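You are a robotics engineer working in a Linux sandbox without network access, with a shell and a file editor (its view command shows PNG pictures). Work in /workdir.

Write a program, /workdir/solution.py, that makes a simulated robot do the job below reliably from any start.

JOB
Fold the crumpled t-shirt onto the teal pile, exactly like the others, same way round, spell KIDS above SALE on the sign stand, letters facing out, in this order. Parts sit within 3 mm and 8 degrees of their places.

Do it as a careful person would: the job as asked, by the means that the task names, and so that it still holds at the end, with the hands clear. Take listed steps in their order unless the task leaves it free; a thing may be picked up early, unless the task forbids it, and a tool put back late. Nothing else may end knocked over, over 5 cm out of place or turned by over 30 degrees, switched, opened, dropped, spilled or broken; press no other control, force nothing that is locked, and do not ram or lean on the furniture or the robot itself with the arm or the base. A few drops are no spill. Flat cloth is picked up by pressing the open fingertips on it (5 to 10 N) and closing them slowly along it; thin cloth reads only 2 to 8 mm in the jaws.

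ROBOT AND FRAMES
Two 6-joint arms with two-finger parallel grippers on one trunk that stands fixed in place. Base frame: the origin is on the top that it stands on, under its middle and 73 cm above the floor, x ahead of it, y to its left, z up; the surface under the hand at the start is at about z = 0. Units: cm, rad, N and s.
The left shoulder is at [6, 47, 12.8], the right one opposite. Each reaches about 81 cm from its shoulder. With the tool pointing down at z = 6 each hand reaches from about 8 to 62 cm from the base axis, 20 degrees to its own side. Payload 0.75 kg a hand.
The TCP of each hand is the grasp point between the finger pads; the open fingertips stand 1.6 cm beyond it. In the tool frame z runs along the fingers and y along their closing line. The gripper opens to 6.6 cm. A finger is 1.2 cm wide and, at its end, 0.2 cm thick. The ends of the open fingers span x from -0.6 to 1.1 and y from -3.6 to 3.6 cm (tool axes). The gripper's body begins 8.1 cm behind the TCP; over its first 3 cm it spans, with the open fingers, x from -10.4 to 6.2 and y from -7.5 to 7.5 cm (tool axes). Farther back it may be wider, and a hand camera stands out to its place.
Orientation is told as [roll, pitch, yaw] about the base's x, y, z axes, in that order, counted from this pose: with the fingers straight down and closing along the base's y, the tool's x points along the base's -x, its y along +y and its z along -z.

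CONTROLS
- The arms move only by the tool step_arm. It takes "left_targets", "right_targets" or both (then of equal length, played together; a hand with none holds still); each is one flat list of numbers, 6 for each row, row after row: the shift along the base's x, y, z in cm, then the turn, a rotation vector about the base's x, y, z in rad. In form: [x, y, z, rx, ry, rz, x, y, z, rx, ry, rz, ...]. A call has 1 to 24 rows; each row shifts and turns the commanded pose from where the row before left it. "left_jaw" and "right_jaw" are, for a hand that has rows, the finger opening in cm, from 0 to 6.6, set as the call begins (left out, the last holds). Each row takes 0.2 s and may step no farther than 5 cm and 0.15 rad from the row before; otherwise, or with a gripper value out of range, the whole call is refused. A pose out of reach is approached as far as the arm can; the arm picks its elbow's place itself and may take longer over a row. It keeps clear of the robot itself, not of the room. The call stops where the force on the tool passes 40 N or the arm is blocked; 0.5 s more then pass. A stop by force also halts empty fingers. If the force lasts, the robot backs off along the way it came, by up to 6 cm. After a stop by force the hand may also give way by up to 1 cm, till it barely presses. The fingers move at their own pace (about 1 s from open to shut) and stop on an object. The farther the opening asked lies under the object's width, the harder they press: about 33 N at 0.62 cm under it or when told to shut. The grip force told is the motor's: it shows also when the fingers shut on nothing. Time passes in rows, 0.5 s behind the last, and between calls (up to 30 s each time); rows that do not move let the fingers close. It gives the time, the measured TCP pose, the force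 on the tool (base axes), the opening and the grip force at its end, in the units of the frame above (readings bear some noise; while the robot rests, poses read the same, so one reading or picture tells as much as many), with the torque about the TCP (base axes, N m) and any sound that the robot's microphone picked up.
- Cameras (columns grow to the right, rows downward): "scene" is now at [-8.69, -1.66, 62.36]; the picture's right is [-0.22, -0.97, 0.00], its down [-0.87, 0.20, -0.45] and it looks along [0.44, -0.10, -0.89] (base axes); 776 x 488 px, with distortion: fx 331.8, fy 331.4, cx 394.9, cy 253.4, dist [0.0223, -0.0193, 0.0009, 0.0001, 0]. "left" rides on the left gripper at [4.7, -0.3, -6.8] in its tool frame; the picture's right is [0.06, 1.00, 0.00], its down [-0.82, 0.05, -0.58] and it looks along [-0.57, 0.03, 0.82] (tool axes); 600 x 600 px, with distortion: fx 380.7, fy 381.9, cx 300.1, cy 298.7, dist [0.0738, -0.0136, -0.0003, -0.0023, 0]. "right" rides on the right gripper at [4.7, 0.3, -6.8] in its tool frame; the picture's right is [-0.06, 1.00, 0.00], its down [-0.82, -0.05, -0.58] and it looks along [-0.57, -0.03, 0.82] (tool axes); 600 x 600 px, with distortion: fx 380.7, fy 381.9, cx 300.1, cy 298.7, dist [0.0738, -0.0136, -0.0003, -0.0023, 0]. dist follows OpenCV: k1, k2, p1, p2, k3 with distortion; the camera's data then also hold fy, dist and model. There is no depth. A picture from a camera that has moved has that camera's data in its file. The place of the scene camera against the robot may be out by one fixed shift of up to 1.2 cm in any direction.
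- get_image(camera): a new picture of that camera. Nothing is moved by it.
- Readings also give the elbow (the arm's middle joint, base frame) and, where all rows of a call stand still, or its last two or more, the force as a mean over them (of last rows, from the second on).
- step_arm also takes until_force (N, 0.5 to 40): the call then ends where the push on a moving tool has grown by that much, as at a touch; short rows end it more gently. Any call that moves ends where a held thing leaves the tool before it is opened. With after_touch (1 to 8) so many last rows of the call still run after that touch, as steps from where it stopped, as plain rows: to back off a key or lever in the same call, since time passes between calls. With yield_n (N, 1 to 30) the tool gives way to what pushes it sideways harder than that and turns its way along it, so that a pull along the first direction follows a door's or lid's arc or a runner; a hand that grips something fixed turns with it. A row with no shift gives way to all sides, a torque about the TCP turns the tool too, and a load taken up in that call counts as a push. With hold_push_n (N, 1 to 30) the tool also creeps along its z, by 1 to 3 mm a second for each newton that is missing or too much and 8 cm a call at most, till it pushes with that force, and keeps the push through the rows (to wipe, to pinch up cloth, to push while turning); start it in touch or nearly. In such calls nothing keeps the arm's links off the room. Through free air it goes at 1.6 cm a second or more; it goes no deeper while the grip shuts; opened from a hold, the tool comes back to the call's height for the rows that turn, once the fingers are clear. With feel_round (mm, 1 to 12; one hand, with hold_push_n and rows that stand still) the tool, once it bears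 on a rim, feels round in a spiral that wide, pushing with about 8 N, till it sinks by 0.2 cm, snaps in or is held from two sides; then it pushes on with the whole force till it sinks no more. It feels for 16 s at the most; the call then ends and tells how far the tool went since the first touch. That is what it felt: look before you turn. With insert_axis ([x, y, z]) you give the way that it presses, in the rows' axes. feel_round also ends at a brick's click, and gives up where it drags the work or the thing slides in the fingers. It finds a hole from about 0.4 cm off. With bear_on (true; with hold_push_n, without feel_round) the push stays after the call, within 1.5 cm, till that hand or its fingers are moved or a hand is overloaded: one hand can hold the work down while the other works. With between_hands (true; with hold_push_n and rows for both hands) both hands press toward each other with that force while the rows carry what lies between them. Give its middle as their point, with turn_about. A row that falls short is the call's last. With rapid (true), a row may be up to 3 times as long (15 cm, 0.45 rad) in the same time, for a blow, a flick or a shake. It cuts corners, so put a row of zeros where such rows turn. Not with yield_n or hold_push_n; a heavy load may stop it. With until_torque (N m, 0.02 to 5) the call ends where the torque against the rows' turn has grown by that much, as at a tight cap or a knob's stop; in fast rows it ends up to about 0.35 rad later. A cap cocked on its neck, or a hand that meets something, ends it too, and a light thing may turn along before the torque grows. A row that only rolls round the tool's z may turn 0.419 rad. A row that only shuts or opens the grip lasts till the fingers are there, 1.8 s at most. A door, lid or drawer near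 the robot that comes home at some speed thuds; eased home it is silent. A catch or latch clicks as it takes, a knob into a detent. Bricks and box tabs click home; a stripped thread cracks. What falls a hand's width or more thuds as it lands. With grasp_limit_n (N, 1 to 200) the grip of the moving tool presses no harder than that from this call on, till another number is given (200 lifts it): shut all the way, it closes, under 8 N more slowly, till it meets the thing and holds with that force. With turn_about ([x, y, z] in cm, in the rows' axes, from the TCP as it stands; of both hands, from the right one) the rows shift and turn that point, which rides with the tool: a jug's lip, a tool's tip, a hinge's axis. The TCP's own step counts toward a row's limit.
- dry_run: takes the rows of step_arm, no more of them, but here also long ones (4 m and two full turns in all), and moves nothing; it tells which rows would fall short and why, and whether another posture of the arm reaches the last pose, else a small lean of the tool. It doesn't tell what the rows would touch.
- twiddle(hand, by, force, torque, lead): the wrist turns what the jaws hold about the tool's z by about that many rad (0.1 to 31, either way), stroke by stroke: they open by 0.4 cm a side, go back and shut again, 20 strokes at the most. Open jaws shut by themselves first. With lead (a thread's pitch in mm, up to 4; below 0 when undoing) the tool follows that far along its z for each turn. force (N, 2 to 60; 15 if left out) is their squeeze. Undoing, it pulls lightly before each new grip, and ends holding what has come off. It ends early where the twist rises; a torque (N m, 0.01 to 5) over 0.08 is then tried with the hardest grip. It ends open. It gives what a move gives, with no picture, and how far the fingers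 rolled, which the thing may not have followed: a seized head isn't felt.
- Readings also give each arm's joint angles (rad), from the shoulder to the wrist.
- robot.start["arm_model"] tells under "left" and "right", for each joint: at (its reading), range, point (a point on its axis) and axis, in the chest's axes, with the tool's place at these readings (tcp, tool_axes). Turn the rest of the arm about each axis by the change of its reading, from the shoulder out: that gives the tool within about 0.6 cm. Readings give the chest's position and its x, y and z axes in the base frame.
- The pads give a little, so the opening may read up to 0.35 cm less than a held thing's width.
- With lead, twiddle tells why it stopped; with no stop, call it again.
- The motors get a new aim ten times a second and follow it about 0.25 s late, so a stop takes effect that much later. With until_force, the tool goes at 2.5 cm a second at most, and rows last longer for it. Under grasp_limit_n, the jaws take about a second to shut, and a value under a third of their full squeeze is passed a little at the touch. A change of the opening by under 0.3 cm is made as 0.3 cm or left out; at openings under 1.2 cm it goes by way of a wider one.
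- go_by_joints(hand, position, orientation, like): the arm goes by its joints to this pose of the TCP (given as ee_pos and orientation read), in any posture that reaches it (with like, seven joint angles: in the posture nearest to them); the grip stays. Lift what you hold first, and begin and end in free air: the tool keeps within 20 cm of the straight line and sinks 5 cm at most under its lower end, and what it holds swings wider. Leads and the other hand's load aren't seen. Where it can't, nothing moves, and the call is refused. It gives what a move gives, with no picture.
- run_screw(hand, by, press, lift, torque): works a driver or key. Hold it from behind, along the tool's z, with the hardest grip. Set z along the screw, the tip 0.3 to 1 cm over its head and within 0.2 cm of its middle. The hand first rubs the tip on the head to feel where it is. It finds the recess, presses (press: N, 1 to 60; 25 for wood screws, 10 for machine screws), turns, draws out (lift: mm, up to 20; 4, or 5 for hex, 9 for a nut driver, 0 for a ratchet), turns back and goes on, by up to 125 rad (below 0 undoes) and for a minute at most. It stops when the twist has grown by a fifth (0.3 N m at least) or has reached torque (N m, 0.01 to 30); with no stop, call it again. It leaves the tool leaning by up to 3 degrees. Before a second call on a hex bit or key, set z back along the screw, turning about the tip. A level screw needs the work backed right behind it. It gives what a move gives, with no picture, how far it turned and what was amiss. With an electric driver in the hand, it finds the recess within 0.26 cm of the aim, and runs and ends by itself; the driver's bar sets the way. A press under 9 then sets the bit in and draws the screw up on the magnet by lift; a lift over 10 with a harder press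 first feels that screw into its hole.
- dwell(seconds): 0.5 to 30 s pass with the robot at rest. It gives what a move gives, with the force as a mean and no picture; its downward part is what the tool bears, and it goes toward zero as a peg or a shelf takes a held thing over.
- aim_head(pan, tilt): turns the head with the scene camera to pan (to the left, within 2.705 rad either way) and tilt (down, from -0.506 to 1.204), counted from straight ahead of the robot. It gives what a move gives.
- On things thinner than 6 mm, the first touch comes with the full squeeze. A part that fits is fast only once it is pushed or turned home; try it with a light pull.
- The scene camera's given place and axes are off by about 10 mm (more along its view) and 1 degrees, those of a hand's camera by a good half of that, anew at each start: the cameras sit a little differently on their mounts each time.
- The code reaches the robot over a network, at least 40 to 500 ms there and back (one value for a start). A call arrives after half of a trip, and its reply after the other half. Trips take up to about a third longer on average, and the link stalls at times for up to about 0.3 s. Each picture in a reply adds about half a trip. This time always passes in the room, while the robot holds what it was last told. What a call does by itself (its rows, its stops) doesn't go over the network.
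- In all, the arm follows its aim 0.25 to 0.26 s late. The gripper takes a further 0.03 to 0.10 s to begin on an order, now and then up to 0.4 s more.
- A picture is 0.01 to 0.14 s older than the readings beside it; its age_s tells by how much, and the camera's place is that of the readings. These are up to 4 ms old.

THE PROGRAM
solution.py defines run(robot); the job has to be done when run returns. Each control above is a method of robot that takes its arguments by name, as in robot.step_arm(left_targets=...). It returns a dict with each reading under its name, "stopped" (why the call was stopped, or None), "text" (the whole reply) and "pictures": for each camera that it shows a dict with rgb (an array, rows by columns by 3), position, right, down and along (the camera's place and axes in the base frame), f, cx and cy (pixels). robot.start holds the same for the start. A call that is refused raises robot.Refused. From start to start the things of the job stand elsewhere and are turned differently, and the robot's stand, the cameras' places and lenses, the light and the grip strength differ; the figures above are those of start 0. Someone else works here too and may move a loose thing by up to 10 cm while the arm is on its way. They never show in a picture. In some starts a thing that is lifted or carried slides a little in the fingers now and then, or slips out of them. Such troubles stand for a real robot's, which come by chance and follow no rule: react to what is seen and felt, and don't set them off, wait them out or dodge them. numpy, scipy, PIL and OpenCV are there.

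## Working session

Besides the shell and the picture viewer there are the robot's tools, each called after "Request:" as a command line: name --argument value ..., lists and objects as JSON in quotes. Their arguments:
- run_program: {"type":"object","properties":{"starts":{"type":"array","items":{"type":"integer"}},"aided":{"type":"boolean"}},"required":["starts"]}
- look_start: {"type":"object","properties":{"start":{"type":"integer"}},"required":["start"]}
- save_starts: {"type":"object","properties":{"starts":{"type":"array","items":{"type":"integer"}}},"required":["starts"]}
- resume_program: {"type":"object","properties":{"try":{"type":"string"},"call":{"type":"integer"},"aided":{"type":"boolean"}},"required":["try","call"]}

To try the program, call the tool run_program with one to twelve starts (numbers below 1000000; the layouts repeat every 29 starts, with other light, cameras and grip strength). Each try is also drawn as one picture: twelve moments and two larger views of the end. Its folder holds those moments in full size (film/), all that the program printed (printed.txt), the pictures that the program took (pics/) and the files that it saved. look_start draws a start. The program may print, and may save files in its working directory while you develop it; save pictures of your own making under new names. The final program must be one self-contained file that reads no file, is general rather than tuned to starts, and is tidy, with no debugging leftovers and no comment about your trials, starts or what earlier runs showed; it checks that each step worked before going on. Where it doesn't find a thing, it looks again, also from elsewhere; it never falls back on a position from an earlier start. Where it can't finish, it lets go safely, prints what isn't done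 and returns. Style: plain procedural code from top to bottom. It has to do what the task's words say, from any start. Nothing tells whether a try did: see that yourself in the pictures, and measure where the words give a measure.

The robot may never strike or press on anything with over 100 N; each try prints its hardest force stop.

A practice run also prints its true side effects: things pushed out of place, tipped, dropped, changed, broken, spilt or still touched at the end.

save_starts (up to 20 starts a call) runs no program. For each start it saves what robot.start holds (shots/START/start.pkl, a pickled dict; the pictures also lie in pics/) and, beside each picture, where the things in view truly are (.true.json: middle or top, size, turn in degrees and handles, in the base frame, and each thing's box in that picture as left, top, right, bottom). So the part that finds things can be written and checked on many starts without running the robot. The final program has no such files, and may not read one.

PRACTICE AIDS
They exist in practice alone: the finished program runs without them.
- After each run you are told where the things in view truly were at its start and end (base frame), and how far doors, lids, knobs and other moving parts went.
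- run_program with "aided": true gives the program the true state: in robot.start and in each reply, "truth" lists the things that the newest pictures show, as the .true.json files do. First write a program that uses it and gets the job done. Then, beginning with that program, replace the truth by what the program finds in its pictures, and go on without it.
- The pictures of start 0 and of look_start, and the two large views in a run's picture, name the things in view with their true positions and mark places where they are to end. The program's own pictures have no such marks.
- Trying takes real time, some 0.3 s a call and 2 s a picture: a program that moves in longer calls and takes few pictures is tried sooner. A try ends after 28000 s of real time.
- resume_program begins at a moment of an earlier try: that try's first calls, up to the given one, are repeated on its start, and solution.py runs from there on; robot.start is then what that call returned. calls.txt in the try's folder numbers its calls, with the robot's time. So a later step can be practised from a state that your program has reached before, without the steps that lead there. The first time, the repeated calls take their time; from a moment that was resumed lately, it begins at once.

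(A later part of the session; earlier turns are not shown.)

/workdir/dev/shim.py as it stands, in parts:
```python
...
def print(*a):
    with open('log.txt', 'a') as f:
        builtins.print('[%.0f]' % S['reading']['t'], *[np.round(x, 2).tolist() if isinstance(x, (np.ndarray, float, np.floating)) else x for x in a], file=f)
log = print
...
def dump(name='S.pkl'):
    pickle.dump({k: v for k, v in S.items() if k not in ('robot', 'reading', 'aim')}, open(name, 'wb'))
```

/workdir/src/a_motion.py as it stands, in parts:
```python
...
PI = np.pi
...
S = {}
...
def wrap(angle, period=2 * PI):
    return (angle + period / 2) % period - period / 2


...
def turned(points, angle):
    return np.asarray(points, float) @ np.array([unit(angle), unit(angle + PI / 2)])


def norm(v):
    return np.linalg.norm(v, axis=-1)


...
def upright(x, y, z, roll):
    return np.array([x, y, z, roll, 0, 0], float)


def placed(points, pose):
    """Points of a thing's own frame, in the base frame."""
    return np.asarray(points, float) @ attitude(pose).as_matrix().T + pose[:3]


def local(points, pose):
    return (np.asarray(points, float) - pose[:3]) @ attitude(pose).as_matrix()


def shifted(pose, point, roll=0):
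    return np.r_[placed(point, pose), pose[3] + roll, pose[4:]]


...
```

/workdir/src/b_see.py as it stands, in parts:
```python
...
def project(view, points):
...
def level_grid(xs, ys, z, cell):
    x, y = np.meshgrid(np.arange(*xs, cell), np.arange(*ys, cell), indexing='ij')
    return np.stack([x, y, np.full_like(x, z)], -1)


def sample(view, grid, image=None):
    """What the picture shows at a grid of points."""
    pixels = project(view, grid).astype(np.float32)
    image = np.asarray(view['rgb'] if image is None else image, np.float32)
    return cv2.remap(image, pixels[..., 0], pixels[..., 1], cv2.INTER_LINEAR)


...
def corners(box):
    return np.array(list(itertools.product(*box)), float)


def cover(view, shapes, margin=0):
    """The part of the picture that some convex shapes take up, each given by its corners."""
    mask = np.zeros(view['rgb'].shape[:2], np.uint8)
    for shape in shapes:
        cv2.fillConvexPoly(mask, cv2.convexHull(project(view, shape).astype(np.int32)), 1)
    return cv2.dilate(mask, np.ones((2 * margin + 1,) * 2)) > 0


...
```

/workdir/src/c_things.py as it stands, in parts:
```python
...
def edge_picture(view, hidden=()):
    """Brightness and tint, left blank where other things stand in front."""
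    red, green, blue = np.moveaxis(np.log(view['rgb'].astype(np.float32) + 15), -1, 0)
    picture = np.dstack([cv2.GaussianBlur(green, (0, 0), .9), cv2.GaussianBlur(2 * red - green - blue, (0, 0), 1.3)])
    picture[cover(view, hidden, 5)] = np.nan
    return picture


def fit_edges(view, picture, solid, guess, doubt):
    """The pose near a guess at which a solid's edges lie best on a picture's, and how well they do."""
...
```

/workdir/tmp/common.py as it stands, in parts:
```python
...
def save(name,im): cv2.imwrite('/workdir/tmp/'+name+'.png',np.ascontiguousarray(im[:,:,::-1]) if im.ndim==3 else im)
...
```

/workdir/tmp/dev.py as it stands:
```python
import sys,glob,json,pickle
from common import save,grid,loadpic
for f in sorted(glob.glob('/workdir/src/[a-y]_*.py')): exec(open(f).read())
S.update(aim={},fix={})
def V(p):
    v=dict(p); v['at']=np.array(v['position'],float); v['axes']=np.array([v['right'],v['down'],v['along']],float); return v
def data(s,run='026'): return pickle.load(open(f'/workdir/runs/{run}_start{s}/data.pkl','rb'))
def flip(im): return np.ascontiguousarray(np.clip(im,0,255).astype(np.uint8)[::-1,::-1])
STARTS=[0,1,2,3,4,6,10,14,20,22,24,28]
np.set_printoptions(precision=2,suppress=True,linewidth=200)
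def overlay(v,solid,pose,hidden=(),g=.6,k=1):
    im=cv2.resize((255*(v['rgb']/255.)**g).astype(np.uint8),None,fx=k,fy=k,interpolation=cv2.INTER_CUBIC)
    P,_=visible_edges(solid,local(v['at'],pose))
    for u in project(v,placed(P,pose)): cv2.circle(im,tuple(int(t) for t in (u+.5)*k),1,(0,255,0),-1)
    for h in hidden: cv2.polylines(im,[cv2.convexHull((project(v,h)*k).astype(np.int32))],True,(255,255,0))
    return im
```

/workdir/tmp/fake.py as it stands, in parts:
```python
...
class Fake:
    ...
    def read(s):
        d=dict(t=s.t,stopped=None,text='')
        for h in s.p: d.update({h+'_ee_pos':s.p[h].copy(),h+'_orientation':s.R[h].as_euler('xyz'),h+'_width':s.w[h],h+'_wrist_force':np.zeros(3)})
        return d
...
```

```bash
cd /workdir
cat > src/g_letters.py <<'E'


# ---------------------------------------------------------------- reading the blocks

BLOCK = [((-1.2, 1.2), (-1.1, 1.1), (0, 3))]
STROKES = {
    'K': [[(-.56, .7), (-.56, -.7)], [(-.4, -.15), (.48, .72)], [(-.05, .1), (.55, -.7)]],
    'I': [[(0, .7), (0, -.7)]],
    'D': [[(-.6, .68), (-.05, .68), (.35, .5), (.54, 0), (.35, -.5), (-.05, -.68), (-.6, -.68), (-.6, .68)]],
    'S': [[(.5, .42), (.3, .66), (-.05, .7), (-.42, .6), (-.52, .35), (-.3, .13), (.3, -.08), (.52, -.35), (.38, -.63), (0, -.72),
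           (-.4, -.64), (-.58, -.42)]],
    'A': [[(-.58, -.7), (0, .72), (.58, -.7)], [(-.4, -.3), (.4, -.3)]],
    'L': [[(-.48, .7), (-.48, -.7), (.5, -.7)]],
    'E': [[(.5, .7), (-.52, .7), (-.52, -.7), (.52, -.7)], [(-.52, 0), (.4, 0)]]}
FACE = level_grid((-1.1, 1.15), (-1.1, 1.15), 3, .1)
ROUND = np.float32(norm(FACE[..., :2]) < 1.08)


def glyph(letter, roll):
    """A letter as it shows on top of a rolled block, made ready for matching."""
    drawn = np.zeros((150, 150), np.float32)
    cv2.polylines(drawn, [np.int32(75.5 - 50 * np.array(line)) for line in STROKES[letter]], False, 1., 16)
    ink = cv2.remap(cv2.GaussianBlur(drawn, (0, 0), 4), np.float32(75 + 50 * turned(FACE[..., :2], -roll)), None, cv2.INTER_LINEAR)
    ink = (ink - np.average(ink, weights=ROUND)) * ROUND
    return np.float32(ink / np.linalg.norm(ink))


def letter_matches(view, grid, rolls):
    """At each point of a grid: how well the best letter fits there, which it is, and its roll."""
    red, green, blue = np.moveaxis(np.log(sample(view, grid) + 15), -1, 0)
    ink = np.float32(red - (green + blue) / 2)
    sums, squares = (cv2.filter2D(image, -1, ROUND) for image in (ink, ink * ink))
    spread = np.sqrt(squares - sums ** 2 / ROUND.sum() + .3)
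    kinds = list(itertools.product(STROKES, rolls))
    best, which = np.zeros(ink.shape), np.zeros(ink.shape, int)
    for i, kind in enumerate(kinds):
        match = cv2.filter2D(ink, -1, glyph(*kind)) / spread
        which[match > best], best = i, np.maximum(best, match)
    return best, which, kinds


def read_top(view, pose):
    """The letter on a block, the pose rolled to suit it, and how well the letter fits."""
    best, which, kinds = letter_matches(view, placed(level_grid((-1.4, 1.45), (-1.4, 1.45), 3, .1), pose), np.arange(4) * PI / 2)
    best, which = best[11:-11, 11:-11], which[11:-11, 11:-11]
    letter, roll = kinds[which.flat[best.argmax()]]
    return letter, shifted(pose, [0, 0, 0], roll), best.max()


def facing(view, pose):
    """1 where a block is seen to face its own +y, -1 where it faces the other way, and 0 where that cannot be told."""
    eye = local(view['at'], pose) - [0, 0, 1.5]
    side = np.sign(eye[1])
    wall = placed(level_grid((-.9, .9), (.7, 2.4), 1.1 * side, .06)[..., [0, 2, 1]], pose)
    red, green, blue = np.moveaxis(np.log(sample(view, wall) + 15), -1, 0)
    ink = np.diff(np.percentile(red - (green + blue) / 2, (30, 93)))[0]
    S['ink'] = ink, (abs(eye[1]) - 1.1) / norm(eye) #dbg
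    return 0 if abs(eye[1]) - 1.1 < .2 * norm(eye) or .12 < ink < .2 else side * np.sign(ink - .16)


def see_blocks(view, middle, reach, hidden=()):
    """The upright blocks near a point that lies about as high as their tops, each with its letter."""
    grid = middle + level_grid((-reach, reach), (-reach, reach), 0, .1)
    best, which, kinds = letter_matches(view, grid, np.arange(36) * PI / 18)
    picture, found = edge_picture(view, hidden), []
    for i, j in np.argwhere((best > .6) & (best == cv2.dilate(best, np.ones((15, 15))))):
        guess = upright(*grid[i, j] - [0, 0, 3], kinds[which[i, j]][1])
        pose, match = fit_edges(view, picture, BLOCK, guess, np.array([.4, .4, .6, .08, .06, .06]))
        letter, pose, legible = read_top(view, pose)
        S.setdefault('cands', []).append((letter, pose, legible, match, best[i, j])) #dbg
        if legible > .7 and match > .4:
            found.append((letter, pose))
    # The letter on a block's front can pass for the top of another block.
    outlines = [cover(view, [placed(corners(BLOCK[0]), pose)]) for _, pose in found]
    return [(letter, pose) for letter, pose in found if sample(view, placed([[[0, 0, 3]]], pose), sum(outlines)) < 1.5]
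E
cd tmp && cat > b2.py <<'E'
from dev import *
import time
NAMES=None
for s in [int(a) for a in sys.argv[1:]] or STARTS:
    D=data(s); T=[t for t in D[0]['truth'] if t['name']=='letter block']
    for d in D:
        if d['cam']!='right': continue
        v=V(d['pic']); S['cands']=[]
        t0=time.time()
        c=np.mean([t['centre'] for t in T],0); c[2]=3.3
        F=see_blocks(v,c,16)
        print(s,d['tag'],v['at'],'%.1fs'%(time.time()-t0),''.join(sorted(l for l,_ in F)))
        for l,p,leg,m,b in S['cands']:
            k=np.argmin([norm(p[:2]-t['centre'][:2]) for t in T]); t=T[k]
            f=facing(v,p); ok=any(q is p for _,q in F)
            print('   ',l,k,'d',p[:3]-[*t['centre'][:2],t['foot_top_z'][0]],'roll %.0f'%np.degrees(wrap(p[3]-np.radians(t['yaw'])-PI)),'leg %.2f m %.2f b %.2f'%(leg,m,b),'f',f,np.array(S['ink']),'' if ok else 'REJ')
E
python b2.py 0 4
```

```text
0 high [ 29.73 -32.57  29.11] 1.6s AISS
    L 6 d [-3.93  1.02 -0.23] roll 70 leg 0.60 m 0.33 b 0.61 f 0 [0.1  0.06] REJ
    L 3 d [-2.53 -1.5  -0.4 ] roll 177 leg 0.23 m 0.37 b 0.64 f 0 [0.18 0.01] REJ
    E 4 d [ 3.04 -5.48  0.31] roll 40 leg 0.45 m 0.28 b 0.64 f 1.0 [0.01 0.36] REJ
    L 6 d [0.08 2.34 0.17] roll -71 leg 0.66 m 0.68 b 0.67 f 0 [0.05 0.13] REJ
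    D 1 d [ 0.33  2.53 -0.59] roll -10 leg 0.85 m 0.91 b 0.86 f 0 [0.12 0.09] REJ
    D 1 d [ 0.34  2.54 -0.54] roll -10 leg 0.86 m 0.81 b 0.62 f 0 [0.12 0.08] REJ
    A 1 d [ 0.61 -2.7  -0.52] roll 5 leg 0.88 m 0.81 b 0.87 f 0 [0.13 0.08] 
    L 0 d [-2.   -1.97 -0.32] roll -124 leg 0.56 m 0.12 b 0.63 f 0 [0.01 0.13] REJ
    I 2 d [-0.73 -1.27 -0.01] roll -34 leg 0.51 m 0.39 b 0.63 f -1.0 [0.01 0.42] REJ
    L 2 d [ 0.64 -1.97  0.86] roll -7 leg 0.83 m 0.44 b 0.60 f 1.0 [0.28 0.43] REJ
    S 7 d [ 0.05 -2.31 -0.84] roll 3 leg 0.85 m 0.82 b 0.87 f 0 [0.15 0.26] 
    I 2 d [ 0.14  1.55 -0.48] roll 16 leg 0.94 m 0.82 b 0.92 f 1.0 [0.38 0.26] 
    S 0 d [ 0.3  -2.21 -0.49] roll 5 leg 0.86 m 0.90 b 0.86 f 0 [0.19 0.29] 
    L 2 d [ 0.93 -2.32 -0.3 ] roll 1 leg 0.87 m 0.87 b 0.87 f 1.0 [0.53 0.34] REJ
    L 7 d [ 1.01 -1.01 -0.9 ] roll 108 leg 0.46 m 0.48 b 0.63 f 0 [1.02 0.08] REJ
    L 2 d [ 2.73 -3.46 -1.08] roll 19 leg 0.41 m 0.46 b 0.61 f 1.0 [0.63 0.29] REJ
    L 0 d [ 7.59 -2.08 -0.74] roll -142 leg 0.34 m 0.16 b 0.62 f 1.0 [0.01 0.36] REJ
    L 2 d [ 8.06 -0.17 -0.56] roll -111 leg 0.42 m 0.22 b 0.60 f 0 [0.01 0.01] REJ
    L 2 d [ 8.75 -2.91 -0.07] roll -114 leg 0.63 m 0.27 b 0.63 f 0 [ 0.51 -0.03] REJ
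    L 7 d [ 9.79  8.28 -0.62] roll -31 leg 0.05 m 0.17 b 0.63 f 0 [0.01 0.04] REJ
0 mid [ 27.71 -32.63  19.82] 1.6s AILSS
    L 2 d [-6.23 -1.79 -0.24] roll 89 leg 0.63 m 0.02 b 0.63 f -1.0 [0.21 0.36] REJ
    L 1 d [ 0.69  0.29 -0.24] roll -4 leg 0.44 m 0.42 b 0.65 f -1.0 [0.   0.26] REJ
    L 6 d [ 0.53 -2.17 -0.48] roll -109 leg 0.41 m 0.22 b 0.69 f 0 [0.   0.11] REJ
    L 6 d [ 0.84 -0.42 -0.23] roll 92 leg 0.61 m 0.36 b 0.62 f 0 [0.61 0.01] REJ
    L 6 d [ 1.    0.71 -0.26] roll 38 leg 0.63 m 0.08 b 0.62 f -1.0 [0.  0.3] REJ
    L 6 d [ 0.52  2.51 -0.64] roll -160 leg 0.54 m 0.37 b 0.78 f 1.0 [0.   0.24] REJ
    A 1 d [ 1.21 -2.62 -0.36] roll 3 leg 0.88 m 0.76 b 0.87 f -1.0 [0.   0.25] 
    L 2 d [-4.08 -3.78 -0.5 ] roll 129 leg 0.60 m 0.05 b 0.62 f 1.0 [0.01 0.57] REJ
    A 2 d [-2.55 -4.45  0.27] roll 159 leg 0.52 m 0.12 b 0.64 f -1.0 [0.23 0.58] REJ
    L 7 d [-1.95 -2.13  0.21] roll 159 leg 0.49 m 0.29 b 0.62 f 0 [0.01 0.2 ] REJ
    I 5 d [-0.5  -1.54  0.13] roll 149 leg 0.88 m 0.24 b 0.89 f 1.0 [0.11 0.52] REJ
    L 7 d [-1.28 -1.8  -0.31] roll 170 leg 0.62 m 0.34 b 0.61 f 1.0 [0.01 0.31] REJ
    K 0 d [-0.54 -2.77  0.25] roll -133 leg 0.41 m 0.29 b 0.61 f -1.0 [0.25 0.32] REJ
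    I 2 d [-0.37 -0.93  0.21] roll 161 leg 0.76 m 0.49 b 0.81 f 1.0 [0.02 0.58] REJ
    S 7 d [ 0.73 -2.22 -1.06] roll 4 leg 0.84 m 0.81 b 0.82 f 1.0 [0.56 0.46] 
    S 0 d [ 0.94 -2.13 -0.63] roll 5 leg 0.83 m 0.86 b 0.81 f 1.0 [0.6  0.51] 
    I 2 d [ 0.85  1.57 -0.4 ] roll 15 leg 0.95 m 0.82 b 0.92 f 1.0 [0.68 0.47] 
    L 2 d [ 1.65 -2.33 -0.12] roll 2 leg 0.89 m 0.89 b 0.90 f 1.0 [0.76 0.54] 
    L 2 d [11.13 -1.1  -0.19] roll -112 leg 0.64 m 0.23 b 0.62 f 0 [0.01 0.09] REJ
    L 2 d [11.23 -3.26 -0.  ] roll -89 leg 0.53 m 0.26 b 0.75 f 0 [0.16 0.23] REJ
    E 2 d [12.07 -3.79  0.24] roll -83 leg 0.34 m 0.35 b 0.74 f 1.0 [0.48 0.31] REJ
0 low [ 40.05 -34.99  15.07] 1.5s SS
    L 3 d [ 0.17 -2.35 -0.61] roll -78 leg 0.60 m 0.21 b 0.60 f 0 [0.18 0.51] REJ
    L 6 d [ 1.31 -0.94  0.24] roll -100 leg 0.63 m 0.40 b 0.64 f 0 [0.03 0.09] REJ
    A 6 d [ 1.09 -0.03 -0.15] roll 148 leg 0.51 m 0.25 b 0.61 f -1.0 [0.05 0.44] REJ
    L 6 d [2.92 1.63 0.58] roll -40 leg 0.51 m 0.28 b 0.61 f 1.0 [0.02 0.44] REJ
    L 0 d [-3.13  0.87 -0.05] roll -50 leg 0.52 m 0.16 b 0.60 f 1.0 [0.01 0.38] REJ
    E 7 d [-1.79  0.36  0.56] roll 23 leg 0.40 m 0.44 b 0.63 f 0 [0.05 0.02] REJ
    S 7 d [ 0.77 -0.03 -0.98] roll 4 leg 0.83 m 0.86 b 0.77 f 0 [ 0.04 -0.06] 
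    S 0 d [ 1.1  -0.07 -0.81] roll 4 leg 0.85 m 0.86 b 0.84 f 0 [0.04 0.06] 
    L 7 d [ 1.87 -0.1  -0.32] roll 43 leg 0.59 m 0.36 b 0.60 f 0 [0.14 0.35] REJ
    L 7 d [ 3.46 -0.7  -0.65] roll -161 leg 0.44 m 0.30 b 0.63 f 0 [0.04 0.18] REJ
    L 5 d [ 3.74  1.68 -0.41] roll 95 leg 0.43 m 0.16 b 0.61 f 0 [ 0.02 -0.03] REJ
    L 7 d [ 7.29  0.01 -0.24] roll -141 leg 0.49 m 0.22 b 0.66 f 1.0 [0.03 0.56] REJ
    L 0 d [ 8.41  1.36 -0.37] roll -123 leg 0.63 m 0.10 b 0.69 f 1.0 [0.03 0.49] REJ
    A 7 d [ 9.27 -2.36 -0.22] roll 45 leg 0.58 m 0.15 b 0.66 f -1.0 [0.01 0.6 ] REJ
    L 7 d [ 9.63  8.3  -0.1 ] roll 71 leg 0.32 m 0.35 b 0.66 f -1.0 [0.05 0.8 ] REJ
    L 7 d [11.14 -1.19 -0.18] roll 40 leg 0.55 m 0.24 b 0.67 f 1.0 [0.35 0.66] REJ
    L 7 d [11.75  2.87 -0.02] roll -24 leg 0.53 m 0.40 b 0.75 f 0 [0.05 0.1 ] REJ
0 low [ 39.14 -45.45  15.11] 1.6s ILS
    I 4 d [ 4.81 -3.75  0.72] roll 28 leg 0.50 m 0.17 b 0.63 f 0 [0.   0.08] REJ
    I 1 d [ 0.55 -0.95 -0.2 ] roll 28 leg 0.66 m 0.35 b 0.66 f 0 [ 0.14 -0.05] REJ
    L 2 d [-3.17 -4.09 -0.42] roll 160 leg 0.61 m 0.34 b 0.61 f 0 [0.11 0.09] REJ
    L 5 d [-1.43 -1.78  0.01] roll -94 leg 0.65 m 0.38 b 0.65 f 1.0 [0.01 0.38] REJ
    L 2 d [-0.79  0.48 -0.21] roll -18 leg 0.35 m 0.27 b 0.61 f 0 [0.65 0.11] REJ
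    S 7 d [-0.09 -0.77 -0.74] roll 4 leg 0.83 m 0.68 b 0.76 f 0 [ 0.18 -0.02] 
    I 5 d [ 0.75 -0.07 -0.84] roll -176 leg 0.90 m 0.86 b 0.87 f 0 [0.06 0.06] 
    S 0 d [ 0.28 -0.17 -0.88] roll 4 leg 0.85 m 0.80 b 0.79 f 0 [0.03 0.1 ] REJ
    L 0 d [0.83 0.77 0.09] roll 67 leg 0.65 m 0.43 b 0.66 f 1.0 [0.74 0.68] REJ
    L 2 d [ 1.02 -0.09 -0.75] roll 5 leg 0.83 m 0.90 b 0.84 f 0 [0.09 0.04] 
    L 0 d [ 1.41  2.36 -0.7 ] roll 7 leg 0.50 m 0.35 b 0.62 f 0 [0.77 0.18] REJ
    L 2 d [ 3.2  -2.52  0.9 ] roll -74 leg 0.36 m 0.32 b 0.64 f 0 [0.09 0.06] REJ
    A 7 d [ 7.72  4.28 -0.08] roll 80 leg 0.50 m 0.23 b 0.62 f 0 [0.13 0.85] REJ
    L 0 d [ 7.82 -2.68 -0.58] roll -129 leg 0.53 m 0.27 b 0.70 f 1.0 [0.01 0.68] REJ
    L 2 d [ 8.92 -0.07 -0.67] roll -91 leg 0.58 m 0.14 b 0.70 f 1.0 [0.02 0.28] REJ
    L 0 d [ 9.38 -1.96 -0.01] roll 18 leg 0.58 m 0.40 b 0.60 f 1.0 [0.22 0.61] REJ
    L 5 d [10.02  1.31 -0.18] roll -152 leg 0.34 m 0.26 b 0.76 f 1.0 [0.06 0.64] REJ
    E 5 d [12.61  0.4  -0.26] roll 58 leg 0.25 m 0.22 b 0.74 f -1.0 [0.08 0.61] REJ
0 low [ 22.78 -37.42  14.88] 1.4s K
    K 4 d [-0.04 -2.06 -0.64] roll 3 leg 0.88 m 0.76 b 0.81 f 0 [0.01 0.02] 
    L 6 d [-5.39 -0.75  0.1 ] roll 18 leg 0.59 m 0.10 b 0.63 f -1.0 [0.01 0.33] REJ
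    E 4 d [ 1.07 -4.13 -0.55] roll 57 leg 0.46 m 0.23 b 0.64 f -1.0 [1.42 0.46] REJ
    L 4 d [2.33 1.61 0.16] roll 116 leg 0.61 m 0.20 b 0.69 f -1.0 [0.25 0.37] REJ
    L 1 d [-3.05 -0.44  0.09] roll 147 leg 0.54 m 0.16 b 0.62 f 1.0 [0.01 0.32] REJ
    D 6 d [-0.64 -1.5  -1.14] roll 4 leg 0.86 m 0.79 b 0.82 f 1.0 [0.75 0.44] REJ
    D 6 d [-0.6  -1.46 -1.21] roll 4 leg 0.88 m 0.75 b 0.63 f 1.0 [0.75 0.44] REJ
    L 1 d [-0.76  0.49  0.34] roll 167 leg 0.50 m 0.21 b 0.62 f 1.0 [0.03 0.51] REJ
    L 1 d [ 1.13  1.52 -0.19] roll -158 leg 0.65 m 0.37 b 0.66 f 1.0 [0.04 0.61] REJ
    L 2 d [-4.68 -0.45  0.07] roll -60 leg 0.58 m 0.27 b 0.63 f -1.0 [0.03 0.37] REJ
    S 6 d [ 2.12 -1.95 -0.32] roll -152 leg 0.72 m 0.30 b 0.75 f -1.0 [0.33 0.66] REJ
    A 2 d [11.66 -5.3   0.13] roll 14 leg 0.58 m 0.43 b 0.85 f -1.0 [0.01 0.83] REJ
0 low [ 32.35 -34.86  14.98] 1.4s DES
    L 1 d [-0.78  0.73 -0.45] roll 178 leg 0.51 m 0.06 b 0.61 f 0 [ 0.19 -0.03] REJ
    L 1 d [-0.54  0.16 -0.29] roll 159 leg 0.66 m 0.11 b 0.67 f 0 [ 0.23 -0.07] REJ
    E 3 d [ 0.98 -0.39 -1.02] roll 4 leg 0.76 m 0.85 b 0.71 f 0 [0.14 0.15] 
    D 6 d [ 1.32 -0.46 -0.79] roll 4 leg 0.88 m 0.87 b 0.84 f 0 [0.07 0.06] 
    L 6 d [ 1.53  1.05 -0.37] roll 88 leg 0.50 m 0.44 b 0.63 f 1.0 [1.21 0.33] REJ
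    L 1 d [ 1.5  -0.85 -0.23] roll -20 leg 0.65 m 0.25 b 0.80 f 0 [0.1  0.08] REJ
    L 3 d [ 2.36 -0.23 -0.24] roll 25 leg 0.65 m 0.28 b 0.67 f 1.0 [0.34 0.42] REJ
    A 0 d [-1.23  0.84 -0.05] roll -132 leg 0.41 m 0.18 b 0.61 f 1.0 [0.01 0.46] REJ
    L 7 d [-1.83 -1.13 -0.36] roll 170 leg 0.53 m 0.24 b 0.60 f 0 [0.01 0.05] REJ
    L 7 d [-1.32 -0.52 -0.74] roll 168 leg 0.52 m 0.24 b 0.60 f 0 [0.01 0.05] REJ
    L 5 d [ 0.09  1.3  -0.21] roll 169 leg 0.62 m 0.06 b 0.62 f 1.0 [0.01 0.4 ] REJ
    L 7 d [ 0.79 -0.43 -0.38] roll 5 leg 0.53 m 0.48 b 0.64 f 1.0 [0.37 0.35] REJ
    S 0 d [ 1.39 -0.   -0.87] roll 4 leg 0.84 m 0.68 b 0.82 f 1.0 [0.65 0.49] 
4 high [ 29.62 -42.71  28.92] 1.6s ADILSS
    I 4 d [ 3.12 -3.94  0.24] roll -19 leg 0.51 m 0.26 b 0.74 f 0 [0.13 0.3 ] REJ
    D 6 d [-1.06  1.06 -0.15] roll -50 leg 0.67 m 0.52 b 0.65 f 0 [0.75 0.05] REJ
    D 6 d [-1.02  0.8   0.69] roll -1 leg 0.83 m 0.79 b 0.79 f 0 [0.01 0.  ] 
    L 3 d [-0.86  0.77  0.1 ] roll -93 leg 0.57 m 0.57 b 0.61 f 1.0 [0.03 0.24] REJ
    L 1 d [-0.56 -0.05  0.18] roll -55 leg 0.50 m 0.37 b 0.66 f 0 [1.45 0.14] REJ
    A 1 d [-0.89  0.4   0.05] roll -2 leg 0.86 m 0.72 b 0.84 f 0 [0.12 0.07] 
    L 3 d [-0.82  0.94 -0.43] roll -88 leg 0.65 m 0.76 b 0.70 f 1.0 [0.03 0.22] REJ
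    I 5 d [-0.66  0.45  0.55] roll 1 leg 0.93 m 0.83 b 0.97 f 1.0 [0.5 0.2] 
    L 2 d [-2.46  0.37  0.  ] roll -120 leg 0.63 m 0.23 b 0.64 f 0 [0.38 0.  ] REJ
    L 0 d [-2.51  0.72 -0.16] roll -122 leg 0.65 m 0.13 b 0.65 f 1.0 [0.02 0.2 ] REJ
    L 7 d [-2.37  1.23  0.27] roll 153 leg 0.50 m 0.32 b 0.61 f 0 [0.01 0.  ] REJ
    E 0 d [-0.82  0.51 -0.09] roll -25 leg 0.55 m 0.46 b 0.63 f 1.0 [0.27 0.27] REJ
    L 2 d [-0.66  0.29  0.67] roll -1 leg 0.90 m 0.73 b 0.90 f 1.0 [0.62 0.33] 
    S 0 d [-0.69  0.61  0.39] roll 2 leg 0.90 m 0.80 b 0.87 f 1.0 [0.25 0.25] 
    S 7 d [-0.72  0.75  0.56] roll 2 leg 0.90 m 0.74 b 0.88 f 0 [0.2  0.27] 
    L 7 d [ 1.52  3.25 -0.08] roll -73 leg 0.58 m 0.34 b 0.62 f -1.0 [0.96 0.24] REJ
    L 2 d [ 2.51 -1.09  0.04] roll -152 leg 0.41 m 0.36 b 0.61 f -1.0 [0.27 0.27] REJ
    L 2 d [ 8.12 -0.69 -0.26] roll -111 leg 0.61 m 0.19 b 0.62 f 0 [0.01 0.03] REJ
    L 0 d [ 8.21  0.08 -0.05] roll -132 leg 0.57 m 0.18 b 0.62 f 1.0 [0.01 0.37] REJ
4 mid [ 27.6  -42.74  19.66] 1.4s ILS
    L 2 d [-6.33 -1.34 -0.64] roll 99 leg 0.44 m 0.17 b 0.66 f 1.0 [0.   0.38] REJ
    L 2 d [-5.71 -2.48 -0.13] roll 159 leg 0.57 m 0.21 b 0.64 f 1.0 [0.   0.46] REJ
    I 1 d [ 1.4   1.   -0.74] roll -14 leg 0.58 m 0.17 b 0.71 f -1.0 [0.   0.29] REJ
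    L 3 d [1.85 2.74 0.25] roll 173 leg 0.50 m 0.18 b 0.61 f 1.0 [0.   0.28] REJ
    I 5 d [-1.11  0.16  0.64] roll 0 leg 0.95 m 0.82 b 0.96 f 1.0 [0.82 0.36] 
    L 2 d [-2.3   0.68  0.29] roll -32 leg 0.62 m 0.33 b 0.79 f 1.0 [0.27 0.55] REJ
    A 0 d [-0.79  0.69  0.73] roll 69 leg 0.55 m 0.32 b 0.60 f 1.0 [0.31 0.24] REJ
    S 7 d [-1.01  0.42  0.39] roll -5 leg 0.83 m 0.50 b 0.62 f 1.0 [0.68 0.37] REJ
    L 7 d [-0.83 -1.62 -0.33] roll -2 leg 0.51 m 0.33 b 0.63 f 1.0 [0.22 0.43] REJ
    L 2 d [-1.04  0.05  0.55] roll -1 leg 0.90 m 0.80 b 0.91 f 1.0 [0.93 0.51] 
    S 0 d [-1.03  0.26  0.55] roll 0 leg 0.87 m 0.83 b 0.84 f 1.0 [0.86 0.5 ] 
    S 7 d [-1.    0.38  0.49] roll 1 leg 0.86 m 0.78 b 0.86 f 1.0 [0.69 0.41] REJ
    A 2 d [9.52 0.49 0.2 ] roll -121 leg 0.41 m 0.26 b 0.62 f 1.0 [0.01 0.24] REJ
4 low [ 40.11 -45.17  14.97] 1.5s S
    L 3 d [-6.78  4.94 -0.31] roll -108 leg 0.60 m 0.37 b 0.61 f 1.0 [0.05 0.46] REJ
    I 6 d [-1.01  0.52  0.28] roll -27 leg 0.68 m 0.29 b 0.70 f 1.0 [0.03 0.53] REJ
    I 1 d [ 0.35  0.3  -0.08] roll -3 leg 0.70 m 0.08 b 0.72 f 0 [0.14 0.4 ] REJ
    L 1 d [ 1.62  0.9  -0.05] roll 139 leg 0.56 m 0.26 b 0.62 f 0 [0.13 0.24] REJ
    A 6 d [3.44 1.14 0.21] roll -33 leg 0.55 m 0.18 b 0.64 f 1.0 [0.01 0.45] REJ
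    L 5 d [-0.75 -0.56 -0.21] roll -17 leg 0.42 m 0.18 b 0.63 f 0 [0.   0.01] REJ
    S 7 d [-0.36  0.52  0.41] roll -2 leg 0.60 m 0.59 b 0.71 f 0 [0.03 0.05] REJ
    S 0 d [-0.28 -0.56  1.21] roll 1 leg 0.86 m 0.74 b 0.75 f 0 [ 0.02 -0.08] 
    A 7 d [ 2.06  1.02 -0.77] roll 3 leg 0.28 m 0.54 b 0.63 f 0 [ 0.05 -0.  ] REJ
    L 5 d [ 4.82  0.54 -0.14] roll -138 leg 0.47 m 0.21 b 0.64 f 0 [0.21 0.04] REJ
    L 7 d [ 1.86  1.2  -0.99] roll 24 leg 0.41 m 0.39 b 0.62 f 0 [0.1  0.17] REJ
    L 7 d [ 2.47 -1.01  0.22] roll -109 leg 0.47 m 0.48 b 0.60 f 1.0 [0.03 0.52] REJ
    L 7 d [5.6  2.43 0.58] roll 52 leg 0.40 m 0.32 b 0.66 f -1.0 [0.05 0.6 ] REJ
    L 7 d [ 8.75  8.18 -0.31] roll -120 leg 0.50 m 0.45 b 0.65 f -1.0 [0.34 0.75] REJ
    I 0 d [9.29 0.62 0.1 ] roll -124 leg 0.57 m 0.11 b 0.70 f 1.0 [0.1  0.51] REJ
    A 7 d [ 9.94 -2.27 -0.19] roll 48 leg 0.65 m 0.21 b 0.65 f 1.0 [0.29 0.61] REJ
4 low [ 39.03 -55.53  14.83] 1.7s II
    L 1 d [-0.92 -7.89 -0.03] roll 98 leg 0.59 m 0.22 b 0.62 f 0 [0.   0.14] REJ
    L 3 d [-1.39  3.54 -0.36] roll -84 leg 0.48 m 0.61 b 0.71 f 1.0 [0.04 0.83] REJ
    L 2 d [-5.02 -4.69 -0.21] roll -81 leg 0.46 m 0.35 b 0.63 f 0 [0.06 0.01] REJ
    L 5 d [-0.45 -3.04 -0.6 ] roll 63 leg 0.59 m 0.17 b 0.66 f 0 [0.28 0.05] REJ
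    I 5 d [-0.58  1.33 -0.23] roll 1 leg 0.91 m 0.44 b 0.92 f 1.0 [0.02 0.45] 
    L 2 d [-3.73 -3.95 -0.23] roll 159 leg 0.61 m 0.29 b 0.61 f 0 [0.15 0.14] REJ
    L 5 d [-0.06 -2.85 -0.13] roll 47 leg 0.56 m 0.31 b 0.62 f 0 [ 0.05 -0.06] REJ
    E 7 d [-0.53  0.88 -0.31] roll 8 leg 0.35 m 0.54 b 0.63 f 0 [ 0.06 -0.02] REJ
    L 5 d [ 0.75  0.01 -0.97] roll 99 leg 0.53 m 0.28 b 0.63 f 1.0 [0.28 0.38] REJ
    L 2 d [-1.92  0.9  -0.05] roll -122 leg 0.38 m 0.26 b 0.61 f 0 [0.02 0.19] REJ
    L 0 d [-1.54  1.41  0.25] roll -136 leg 0.51 m 0.30 b 0.60 f 1.0 [0.02 0.51] REJ
    A 7 d [-0.09  3.39 -0.17] roll 97 leg 0.59 m 0.59 b 0.66 f -1.0 [0.04 0.86] REJ
    E 0 d [-0.4   2.24 -0.52] roll 0 leg 0.57 m 0.67 b 0.69 f 0 [0.02 0.01] REJ
    I 2 d [-0.01  0.29 -0.1 ] roll 0 leg 0.91 m 0.53 b 0.92 f 0 [ 0.01 -0.06] 
    A 7 d [-0.05 -0.64  0.4 ] roll 69 leg 0.43 m 0.33 b 0.63 f 1.0 [0.69 0.71] REJ
    E 7 d [2.03 1.26 0.3 ] roll 4 leg 0.46 m 0.45 b 0.62 f 0 [ 0.11 -0.  ] REJ
    L 2 d [ 2.4  -2.74  0.11] roll -150 leg 0.46 m 0.26 b 0.61 f 0 [0.32 0.19] REJ
    L 7 d [ 2.05  0.89 -1.06] roll 14 leg 0.35 m 0.40 b 0.61 f 0 [0.85 0.14] REJ
    L 2 d [ 3.13  2.63 -0.22] roll -109 leg 0.57 m 0.25 b 0.60 f 1.0 [0.04 0.48] REJ
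    L 0 d [ 8.92  1.71 -0.14] roll -125 leg 0.66 m 0.31 b 0.72 f 1.0 [0.01 0.78] REJ
    A 2 d [ 9.49 -0.27 -0.09] roll -101 leg 0.71 m 0.12 b 0.70 f 1.0 [0.07 0.37] REJ
    L 7 d [10.73  3.18 -0.52] roll -172 leg 0.41 m 0.18 b 0.70 f 1.0 [0.01 0.35] REJ
4 low [ 20.45 -50.04  14.93] 2.0s ADK
    K 4 d [-0.63  0.24  1.18] roll -1 leg 0.81 m 0.78 b 0.81 f 0 [ 0.01 -0.06] 
    L 4 d [ 3.63 -1.09  0.75] roll -112 leg 0.17 m 0.23 b 0.64 f -1.0 [0.02 0.5 ] REJ
    I 3 d [-3.67  1.99 -0.24] roll 34 leg 0.56 m 0.23 b 0.63 f -1.0 [0.05 0.72] REJ
    L 1 d [-2.35 -0.47 -0.65] roll -144 leg 0.64 m 0.29 b 0.68 f 1.0 [0.03 0.54] REJ
    A 1 d [-1.6   0.26 -0.01] roll 13 leg 0.83 m 0.42 b 0.83 f 0 [0.15 0.63] REJ
    L 6 d [ 0.27 -0.1  -0.38] roll 29 leg 0.55 m 0.34 b 0.60 f -1.0 [0.06 0.51] REJ
    D 6 d [0.78 1.51 0.18] roll -2 leg 0.85 m 0.63 b 0.69 f 0 [0.11 0.17] 
    I 3 d [ 0.22 -2.63 -1.11] roll 139 leg 0.61 m 0.59 b 0.71 f 0 [0.13 0.12] REJ
    L 1 d [ 0.77 -0.71  0.46] roll -50 leg 0.45 m 0.43 b 0.62 f -1.0 [0.04 0.31] REJ
    L 1 d [ 0.86  0.94 -0.77] roll -115 leg 0.66 m 0.51 b 0.65 f -1.0 [0.41 0.43] REJ
    I 1 d [ 1.39  0.54 -0.37] roll 14 leg 0.57 m 0.45 b 0.65 f 1.0 [1.1  0.69] REJ
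    A 1 d [ 1.39  0.78 -0.31] roll -2 leg 0.83 m 0.59 b 0.83 f 1.0 [1.14 0.66] 
    L 2 d [-4.5  -0.01 -0.52] roll -175 leg 0.58 m 0.34 b 0.65 f -1.0 [0.3  0.69] REJ
    L 5 d [-1.02  0.99 -0.97] roll 62 leg 0.46 m 0.45 b 0.80 f 1.0 [0.24 0.7 ] REJ
    L 7 d [-3.38  2.07  0.08] roll -1 leg 0.53 m 0.39 b 0.64 f -1.0 [0.04 0.45] REJ
    L 3 d [3.14 0.02 0.5 ] roll -155 leg 0.48 m 0.49 b 0.62 f 1.0 [0.06 0.82] REJ
    L 0 d [-2.22 -1.01 -0.17] roll -30 leg 0.43 m 0.36 b 0.64 f -1.0 [0.04 0.46] REJ
    L 7 d [-1.98 -1.   -0.02] roll 47 leg 0.50 m 0.34 b 0.63 f 0 [0.14 0.83] REJ
    I 5 d [ 0.44  0.   -0.13] roll 10 leg 0.37 m 0.40 b 0.60 f 1.0 [0.34 0.5 ] REJ
    K 0 d [-1.55 -0.73 -0.85] roll 70 leg 0.49 m 0.34 b 0.65 f 1.0 [0.25 0.5 ] REJ
    L 7 d [-1.08  0.03  0.23] roll -18 leg 0.51 m 0.36 b 0.64 f 1.0 [0.75 0.35] REJ
    L 2 d [-1.08  1.15  0.1 ] roll -171 leg 0.64 m 0.45 b 0.91 f -1.0 [0.73 0.77] REJ
    L 5 d [1.7  0.67 0.5 ] roll 86 leg 0.58 m 0.42 b 0.95 f -1.0 [0.04 0.71] REJ
    L 0 d [-0.67  0.34  0.24] roll 46 leg 0.43 m 0.44 b 0.69 f 1.0 [0.63 0.74] REJ
    L 7 d [-0.38  0.62 -0.21] roll -10 leg 0.50 m 0.33 b 0.64 f 1.0 [0.8  0.46] REJ
    E 7 d [0.12 7.73 0.71] roll -124 leg 0.42 m 0.29 b 0.63 f 1.0 [0.04 0.89] REJ
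    L 2 d [0.56 1.35 0.44] roll 111 leg 0.55 m 0.32 b 0.64 f 0 [0.05 0.09] REJ
    L 0 d [ 0.66 -0.95 -0.36] roll -90 leg 0.57 m 0.45 b 0.60 f 1.0 [0.07 0.26] REJ
    L 7 d [ 0.93 -2.03 -0.3 ] roll -138 leg 0.66 m 0.45 b 0.68 f -1.0 [0.97 0.86] REJ
    L 2 d [ 2.04  1.08 -0.19] roll -172 leg 0.65 m 0.60 b 0.91 f -1.0 [0.98 0.81] REJ
    D 0 d [ 1.73  1.31 -0.45] roll -0 leg 0.53 m 0.56 b 0.80 f 1.0 [0.95 0.79] REJ
    A 7 d [ 1.95  2.56 -0.51] roll -83 leg 0.48 m 0.57 b 0.80 f 1.0 [0.03 0.56] REJ
4 low [ 29.33 -44.23  14.98] 1.6s AI
    L 6 d [-2.25  3.23 -0.06] roll 66 leg 0.62 m 0.29 b 0.61 f -1.0 [0.02 0.23] REJ
    E 3 d [-2.23  2.08 -0.05] roll -13 leg 0.43 m 0.55 b 0.64 f 0 [0.2 0. ] REJ
    L 6 d [-0.85  0.19 -0.67] roll 164 leg 0.48 m 0.42 b 0.72 f 0 [1.25 0.05] REJ
    L 6 d [ 0.75  1.45 -0.02] roll 71 leg 0.38 m 0.33 b 0.67 f 1.0 [1.13 0.34] REJ
    L 3 d [-0.19  0.59 -0.35] roll -92 leg 0.68 m 0.66 b 0.77 f 1.0 [0.03 0.54] REJ
    A 1 d [ 0.08 -0.5  -0.3 ] roll -1 leg 0.75 m 0.64 b 0.76 f 0 [0.12 0.2 ] 
    L 3 d [ 1.86  1.25 -0.26] roll -76 leg 0.39 m 0.31 b 0.67 f 1.0 [0.05 0.37] REJ
    A 0 d [-3.95 -0.7   0.01] roll -152 leg 0.62 m 0.13 b 0.63 f 1.0 [0.03 0.43] REJ
    I 5 d [-1.37 -0.07 -1.14] roll 42 leg 0.73 m 0.29 b 0.83 f 1.0 [0.63 0.34] REJ
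    L 0 d [-3.24 -1.1  -0.26] roll -64 leg 0.60 m 0.15 b 0.60 f 0 [ 0.27 -0.  ] REJ
    I 5 d [-0.04 -0.48  0.34] roll 4 leg 0.78 m 0.55 b 0.80 f 1.0 [1.05 0.44] 
    L 7 d [-1.75 -1.19  0.29] roll -32 leg 0.43 m 0.28 b 0.61 f 0 [0.2  0.03] REJ
    E 7 d [-0.53 -0.13  0.67] roll 157 leg 0.57 m 0.44 b 0.61 f 0 [0.45 0.14] REJ
    L 5 d [ 2.11  1.26 -0.11] roll 179 leg 0.22 m 0.26 b 0.61 f 1.0 [0.05 0.36] REJ
    A 7 d [ 0.79  0.98 -0.01] roll 97 leg 0.48 m 0.57 b 0.81 f -1.0 [0.06 0.5 ] REJ
    L 0 d [ 0.98 -2.92 -0.88] roll -93 leg 0.42 m 0.18 b 0.65 f 0 [ 0.03 -0.02] REJ
```

```bash
cd /workdir/tmp && cat > b3.py <<'E'
from dev import *
L='SALEKIDS'
acc={l:[] for l in STROKES}
G=level_grid((-1.3,1.32),(-1.3,1.32),3,.02)
for s in STARTS:
    D=data(s); T=[t for t in D[0]['truth'] if t['name']=='letter block']
    for d in D:
        if d['cam']!='right' or d['tag']=='high': continue
        v=V(d['pic']); P=edge_picture(v)
        for k,t in enumerate(T):
            g=upright(*t['centre'][:2],t['foot_top_z'][0],np.radians(t['yaw'])+PI)
            u=project(v,placed([0,0,3],g))
            if not(60<u[0]<540 and 50<u[1]<270) : continue
            p,m=fit_edges(v,P,BLOCK,g,np.array([.7,.7,.4,.06,.05,.05]))
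            l,q,leg=read_top(v,p)
            if m<.72 or leg<.65 or abs(wrap(q[3]-g[3]))>.3: continue
            r,gg,b=np.moveaxis(np.log(sample(v,placed(G,p))+15),-1,0); ink=r-(gg+b)/2
            ink=(ink-np.percentile(ink[20:-20,20:-20],20)); ink/=np.percentile(ink,98)
            acc[l].append(ink)
ims=[]
for l in acc:
    a=np.clip(np.median(acc[l],0),0,1); print(l,len(acc[l]))
    im=cv2.cvtColor(np.uint8(255*a.T[:,::-1]),cv2.COLOR_GRAY2RGB); im=cv2.resize(im,None,fx=2,fy=2)
    for line in STROKES[l]: cv2.polylines(im,[np.int32(131+100*np.array(line)*[1,-1])],False,(255,0,0),1)
    for i in range(31,260,50):
        for j in range(31,260,50): cv2.circle(im,(i,j),1,(0,160,255),-1)
    ims.append(im)
pickle.dump({l:np.median(acc[l],0) for l in acc},open('glyphs.pkl','wb'))
save('m',grid(ims,4))
E
python b3.py
```

```text
K 9
I 9
D 14
S 33
A 3
L 18
E 1
```

View /workdir/tmp/m.png

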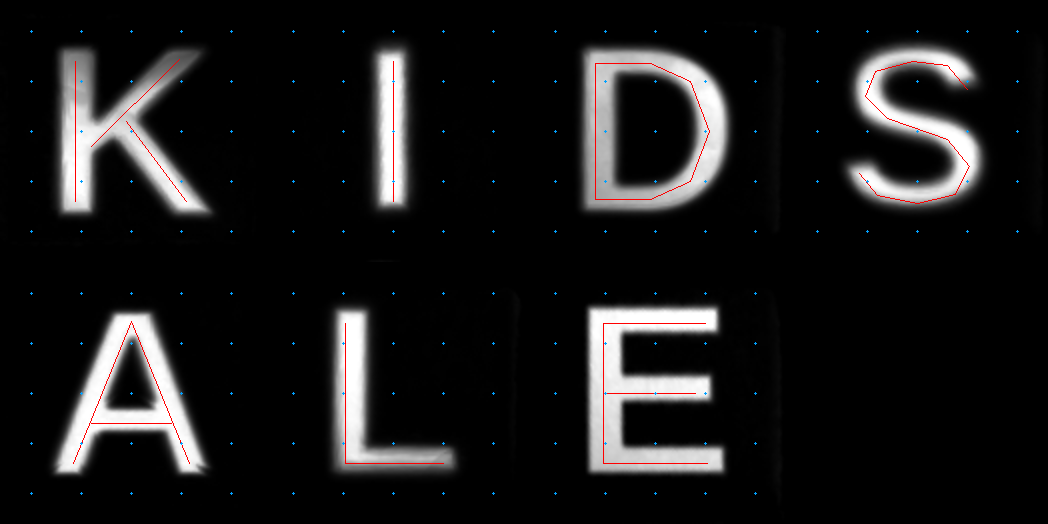

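```bash
cd /workdir && python - <<'E'
s=open('src/g_letters.py').read()
s=s.replace("False, 1., 16)","False, 1., TH)").replace("(0, 0), 4)","(0, 0), BL)")
s=s.replace('''    red, green, blue = np.moveaxis(np.log(sample(view, grid) + 15), -1, 0)
    ink = np.float32(red - (green + blue) / 2)
''','''    ink = cv2.morphologyEx(redness(view, grid), cv2.MORPH_TOPHAT, np.ones((8, 8)))
''')
s=s.replace('''def letter_matches''','''def redness(view, grid):
    return np.log(sample(view, grid) + 15) @ np.float32([1, -.5, -.5])


def letter_matches''')
s=s.replace('''    red, green, blue = np.moveaxis(np.log(sample(view, wall) + 15), -1, 0)
    ink = np.diff(np.percentile(red - (green + blue) / 2, (30, 93)))[0]''','''    ink = np.diff(np.percentile(redness(view, wall), (30, 93)))[0]''')
s=s.replace("FACE = ","TH, BL = 13, 3\nFACE = ",1)
open('src/g_letters.py','w').write(s)
E
cd tmp && cat > b4.py <<'E'
from dev import *
import dev
Gl=pickle.load(open('glyphs.pkl','rb'))
for th in (10,12,14,16):
  for bl in (2,3,4):
    dev.TH,dev.BL=th,bl
    out=[]
    for l,a in Gl.items():
        a=cv2.GaussianBlur(np.float32(a),(0,0),2)[10:121:5,10:121:5]
        a=(a-np.average(a,weights=ROUND))*ROUND; a/=np.linalg.norm(a)
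        out.append((a*glyph(l,0)).sum())
    print(th,bl,np.array(out))
E
python b4.py
```

```text
10 2 [0.91 0.97 0.84 0.87 0.89 0.83 0.91]
10 3 [0.93 0.98 0.85 0.88 0.9  0.84 0.92]
10 4 [0.94 0.99 0.87 0.89 0.9  0.85 0.92]
12 2 [0.94 0.98 0.85 0.87 0.9  0.83 0.92]
12 3 [0.95 0.99 0.86 0.88 0.91 0.85 0.93]
12 4 [0.95 0.99 0.87 0.89 0.91 0.86 0.93]
14 2 [0.93 0.98 0.86 0.87 0.91 0.83 0.92]
14 3 [0.94 0.99 0.87 0.88 0.91 0.85 0.93]
14 4 [0.94 0.98 0.87 0.88 0.9  0.86 0.92]
16 2 [0.91 0.97 0.86 0.85 0.9  0.84 0.92]
16 3 [0.92 0.97 0.87 0.86 0.9  0.85 0.92]
16 4 [0.92 0.97 0.87 0.86 0.89 0.85 0.91]
```

```bash
cd /workdir && python - <<'E'
s=open('src/g_letters.py').read()
s=s.replace("TH, BL = 13, 3\n","").replace("1., TH)","1., 12)").replace("(0, 0), BL)","(0, 0), 4)")
s=s.replace("[(-.48, .7), (-.48, -.7), (.5, -.7)]","[(-.45, .72), (-.45, -.68), (.55, -.68)]")
s=s.replace("[[(-.6, .68), (-.05, .68), (.35, .5), (.54, 0), (.35, -.5), (-.05, -.68), (-.6, -.68), (-.6, .68)]]","[[(-.56, .68), (.05, .68), (.43, .45), (.57, 0), (.43, -.45), (.05, -.68), (-.56, -.68), (-.56, .68)]]")
s=s.replace('''        if legible > .7 and match > .4:''','''        if legible > .75 and match > .45 and all(norm((pose - other)[:2]) > 1 for _, other in found):''')
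s=s.replace("(best > .6)","(best > .66)").replace("np.ones((15, 15))","np.ones((21, 21))")
open('src/g_letters.py','w').write(s)
E
cd tmp && cat > b2.py <<'E'
from dev import *
import time
for s in [int(a) for a in sys.argv[1:]] or STARTS:
    D=data(s); T=[t for t in D[0]['truth'] if t['name']=='letter block']
    line=''
    for d in D:
        if d['cam']!='right' or d['tag']=='low': continue
        v=V(d['pic']); S['cands']=[]
        c=np.mean([t['centre'] for t in T],0); c[2]=3.3
        F=see_blocks(v,c,16)
        vis=sum(40<u[0]<560 and 25<u[1]<330 for u in [project(v,np.array(t['centre'])+[0,0,1.5]) for t in T])
        line+=f" | {d['tag']} {len(F)}/{vis}:"
        for l,p,leg,m,b in S['cands']:
            ok=any(q is p for _,q in F)
            if ok: line+=' %s%.0f/%.0f'%(l,leg*100,m*100)
            elif leg>.65 and m>.4: line+=' (%s%.0f/%.0f)'%(l,leg*100,m*100)
    print(s,line)
E
python b2.py
```

```text
0  | high 6/7: (E73/86) D92/91 A91/81 S89/82 I96/82 S89/90 L91/87 | mid 5/4: A91/76 (I76/46) S87/81 S87/86 I98/82 L90/89
1  | high 6/7: A88/77 D83/84 S90/84 L93/80 S90/84 I95/80 | mid 4/4: S89/73 S87/79 L89/74 I96/74
2  | high 7/7: A87/88 D82/85 L77/79 I96/88 S89/86 L93/84 S92/82 | mid 3/4: (A67/58) I93/85 S89/85 L89/80
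3  | high 6/7: A88/85 D91/84 S87/87 S88/86 L89/85 I97/83 | mid 5/4: A77/66 S85/88 S89/86 I96/85 L87/87
4  | high 6/7: D82/81 (L65/57) A87/72 I94/83 L92/73 S94/80 S92/74 | mid 4/4: I96/82 L89/80 S91/83 S90/78
6  | high 7/7: D85/88 A90/85 L75/69 L89/89 I97/85 S87/89 S91/82 | mid 4/4: L89/86 I98/83 S86/88 S90/92
10  | high 6/7: D86/96 A91/85 (L74/75) S93/86 S94/90 I97/88 L92/86 | mid 4/4: S89/87 S90/93 I98/88 L90/92
14  | high 7/8: K92/93 (L66/74) A93/91 D94/94 S92/85 S90/91 I97/88 L92/87 | mid 6/6: (K73/61) A91/95 D92/98 S89/90 S88/93 I98/88 L92/88
20  | high 6/7: D82/81 A89/81 (L69/68) S94/80 I96/75 S93/82 L93/74 | mid 6/4: D78/72 A90/78 S90/84 S89/78 I94/75 L88/71
22  | high 7/7: A91/90 D83/87 L75/79 L93/82 I97/84 S89/83 S93/86 | mid 4/4: L90/87 I98/85 S92/83 S90/89
24  | high 6/8: A86/70 D93/86 S89/76 S93/73 I98/62 L95/65 | mid 5/5: D95/77 S89/76 S91/73 I97/70 L96/57
28  | high 6/7: D82/79 A91/84 S90/86 L93/80 I98/70 S91/77 | mid 5/5: A91/80 S93/74 L91/83 (L92/67) I98/74 S90/75
```

```bash
cd /workdir/tmp && cat > b5.py <<'E'
from dev import *
ims=[]
for s in STARTS:
    D=data(s); T=[t for t in D[0]['truth'] if t['name']=='letter block']
    d=[d for d in D if d['cam']=='right' and d['tag']=='high'][0]
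    v=V(d['pic']); t=T[3]
    c=np.r_[t['centre'][:2],3.4]
    g=c+level_grid((-4,4),(-4,4),0,.05)
    r=redness(v,g)
    ims+=[flip(sample(v,g)),flip(np.dstack([r*200+60]*3))]
save('m',grid(ims,8))
E
python b5.py
```

```text
(no output)
```

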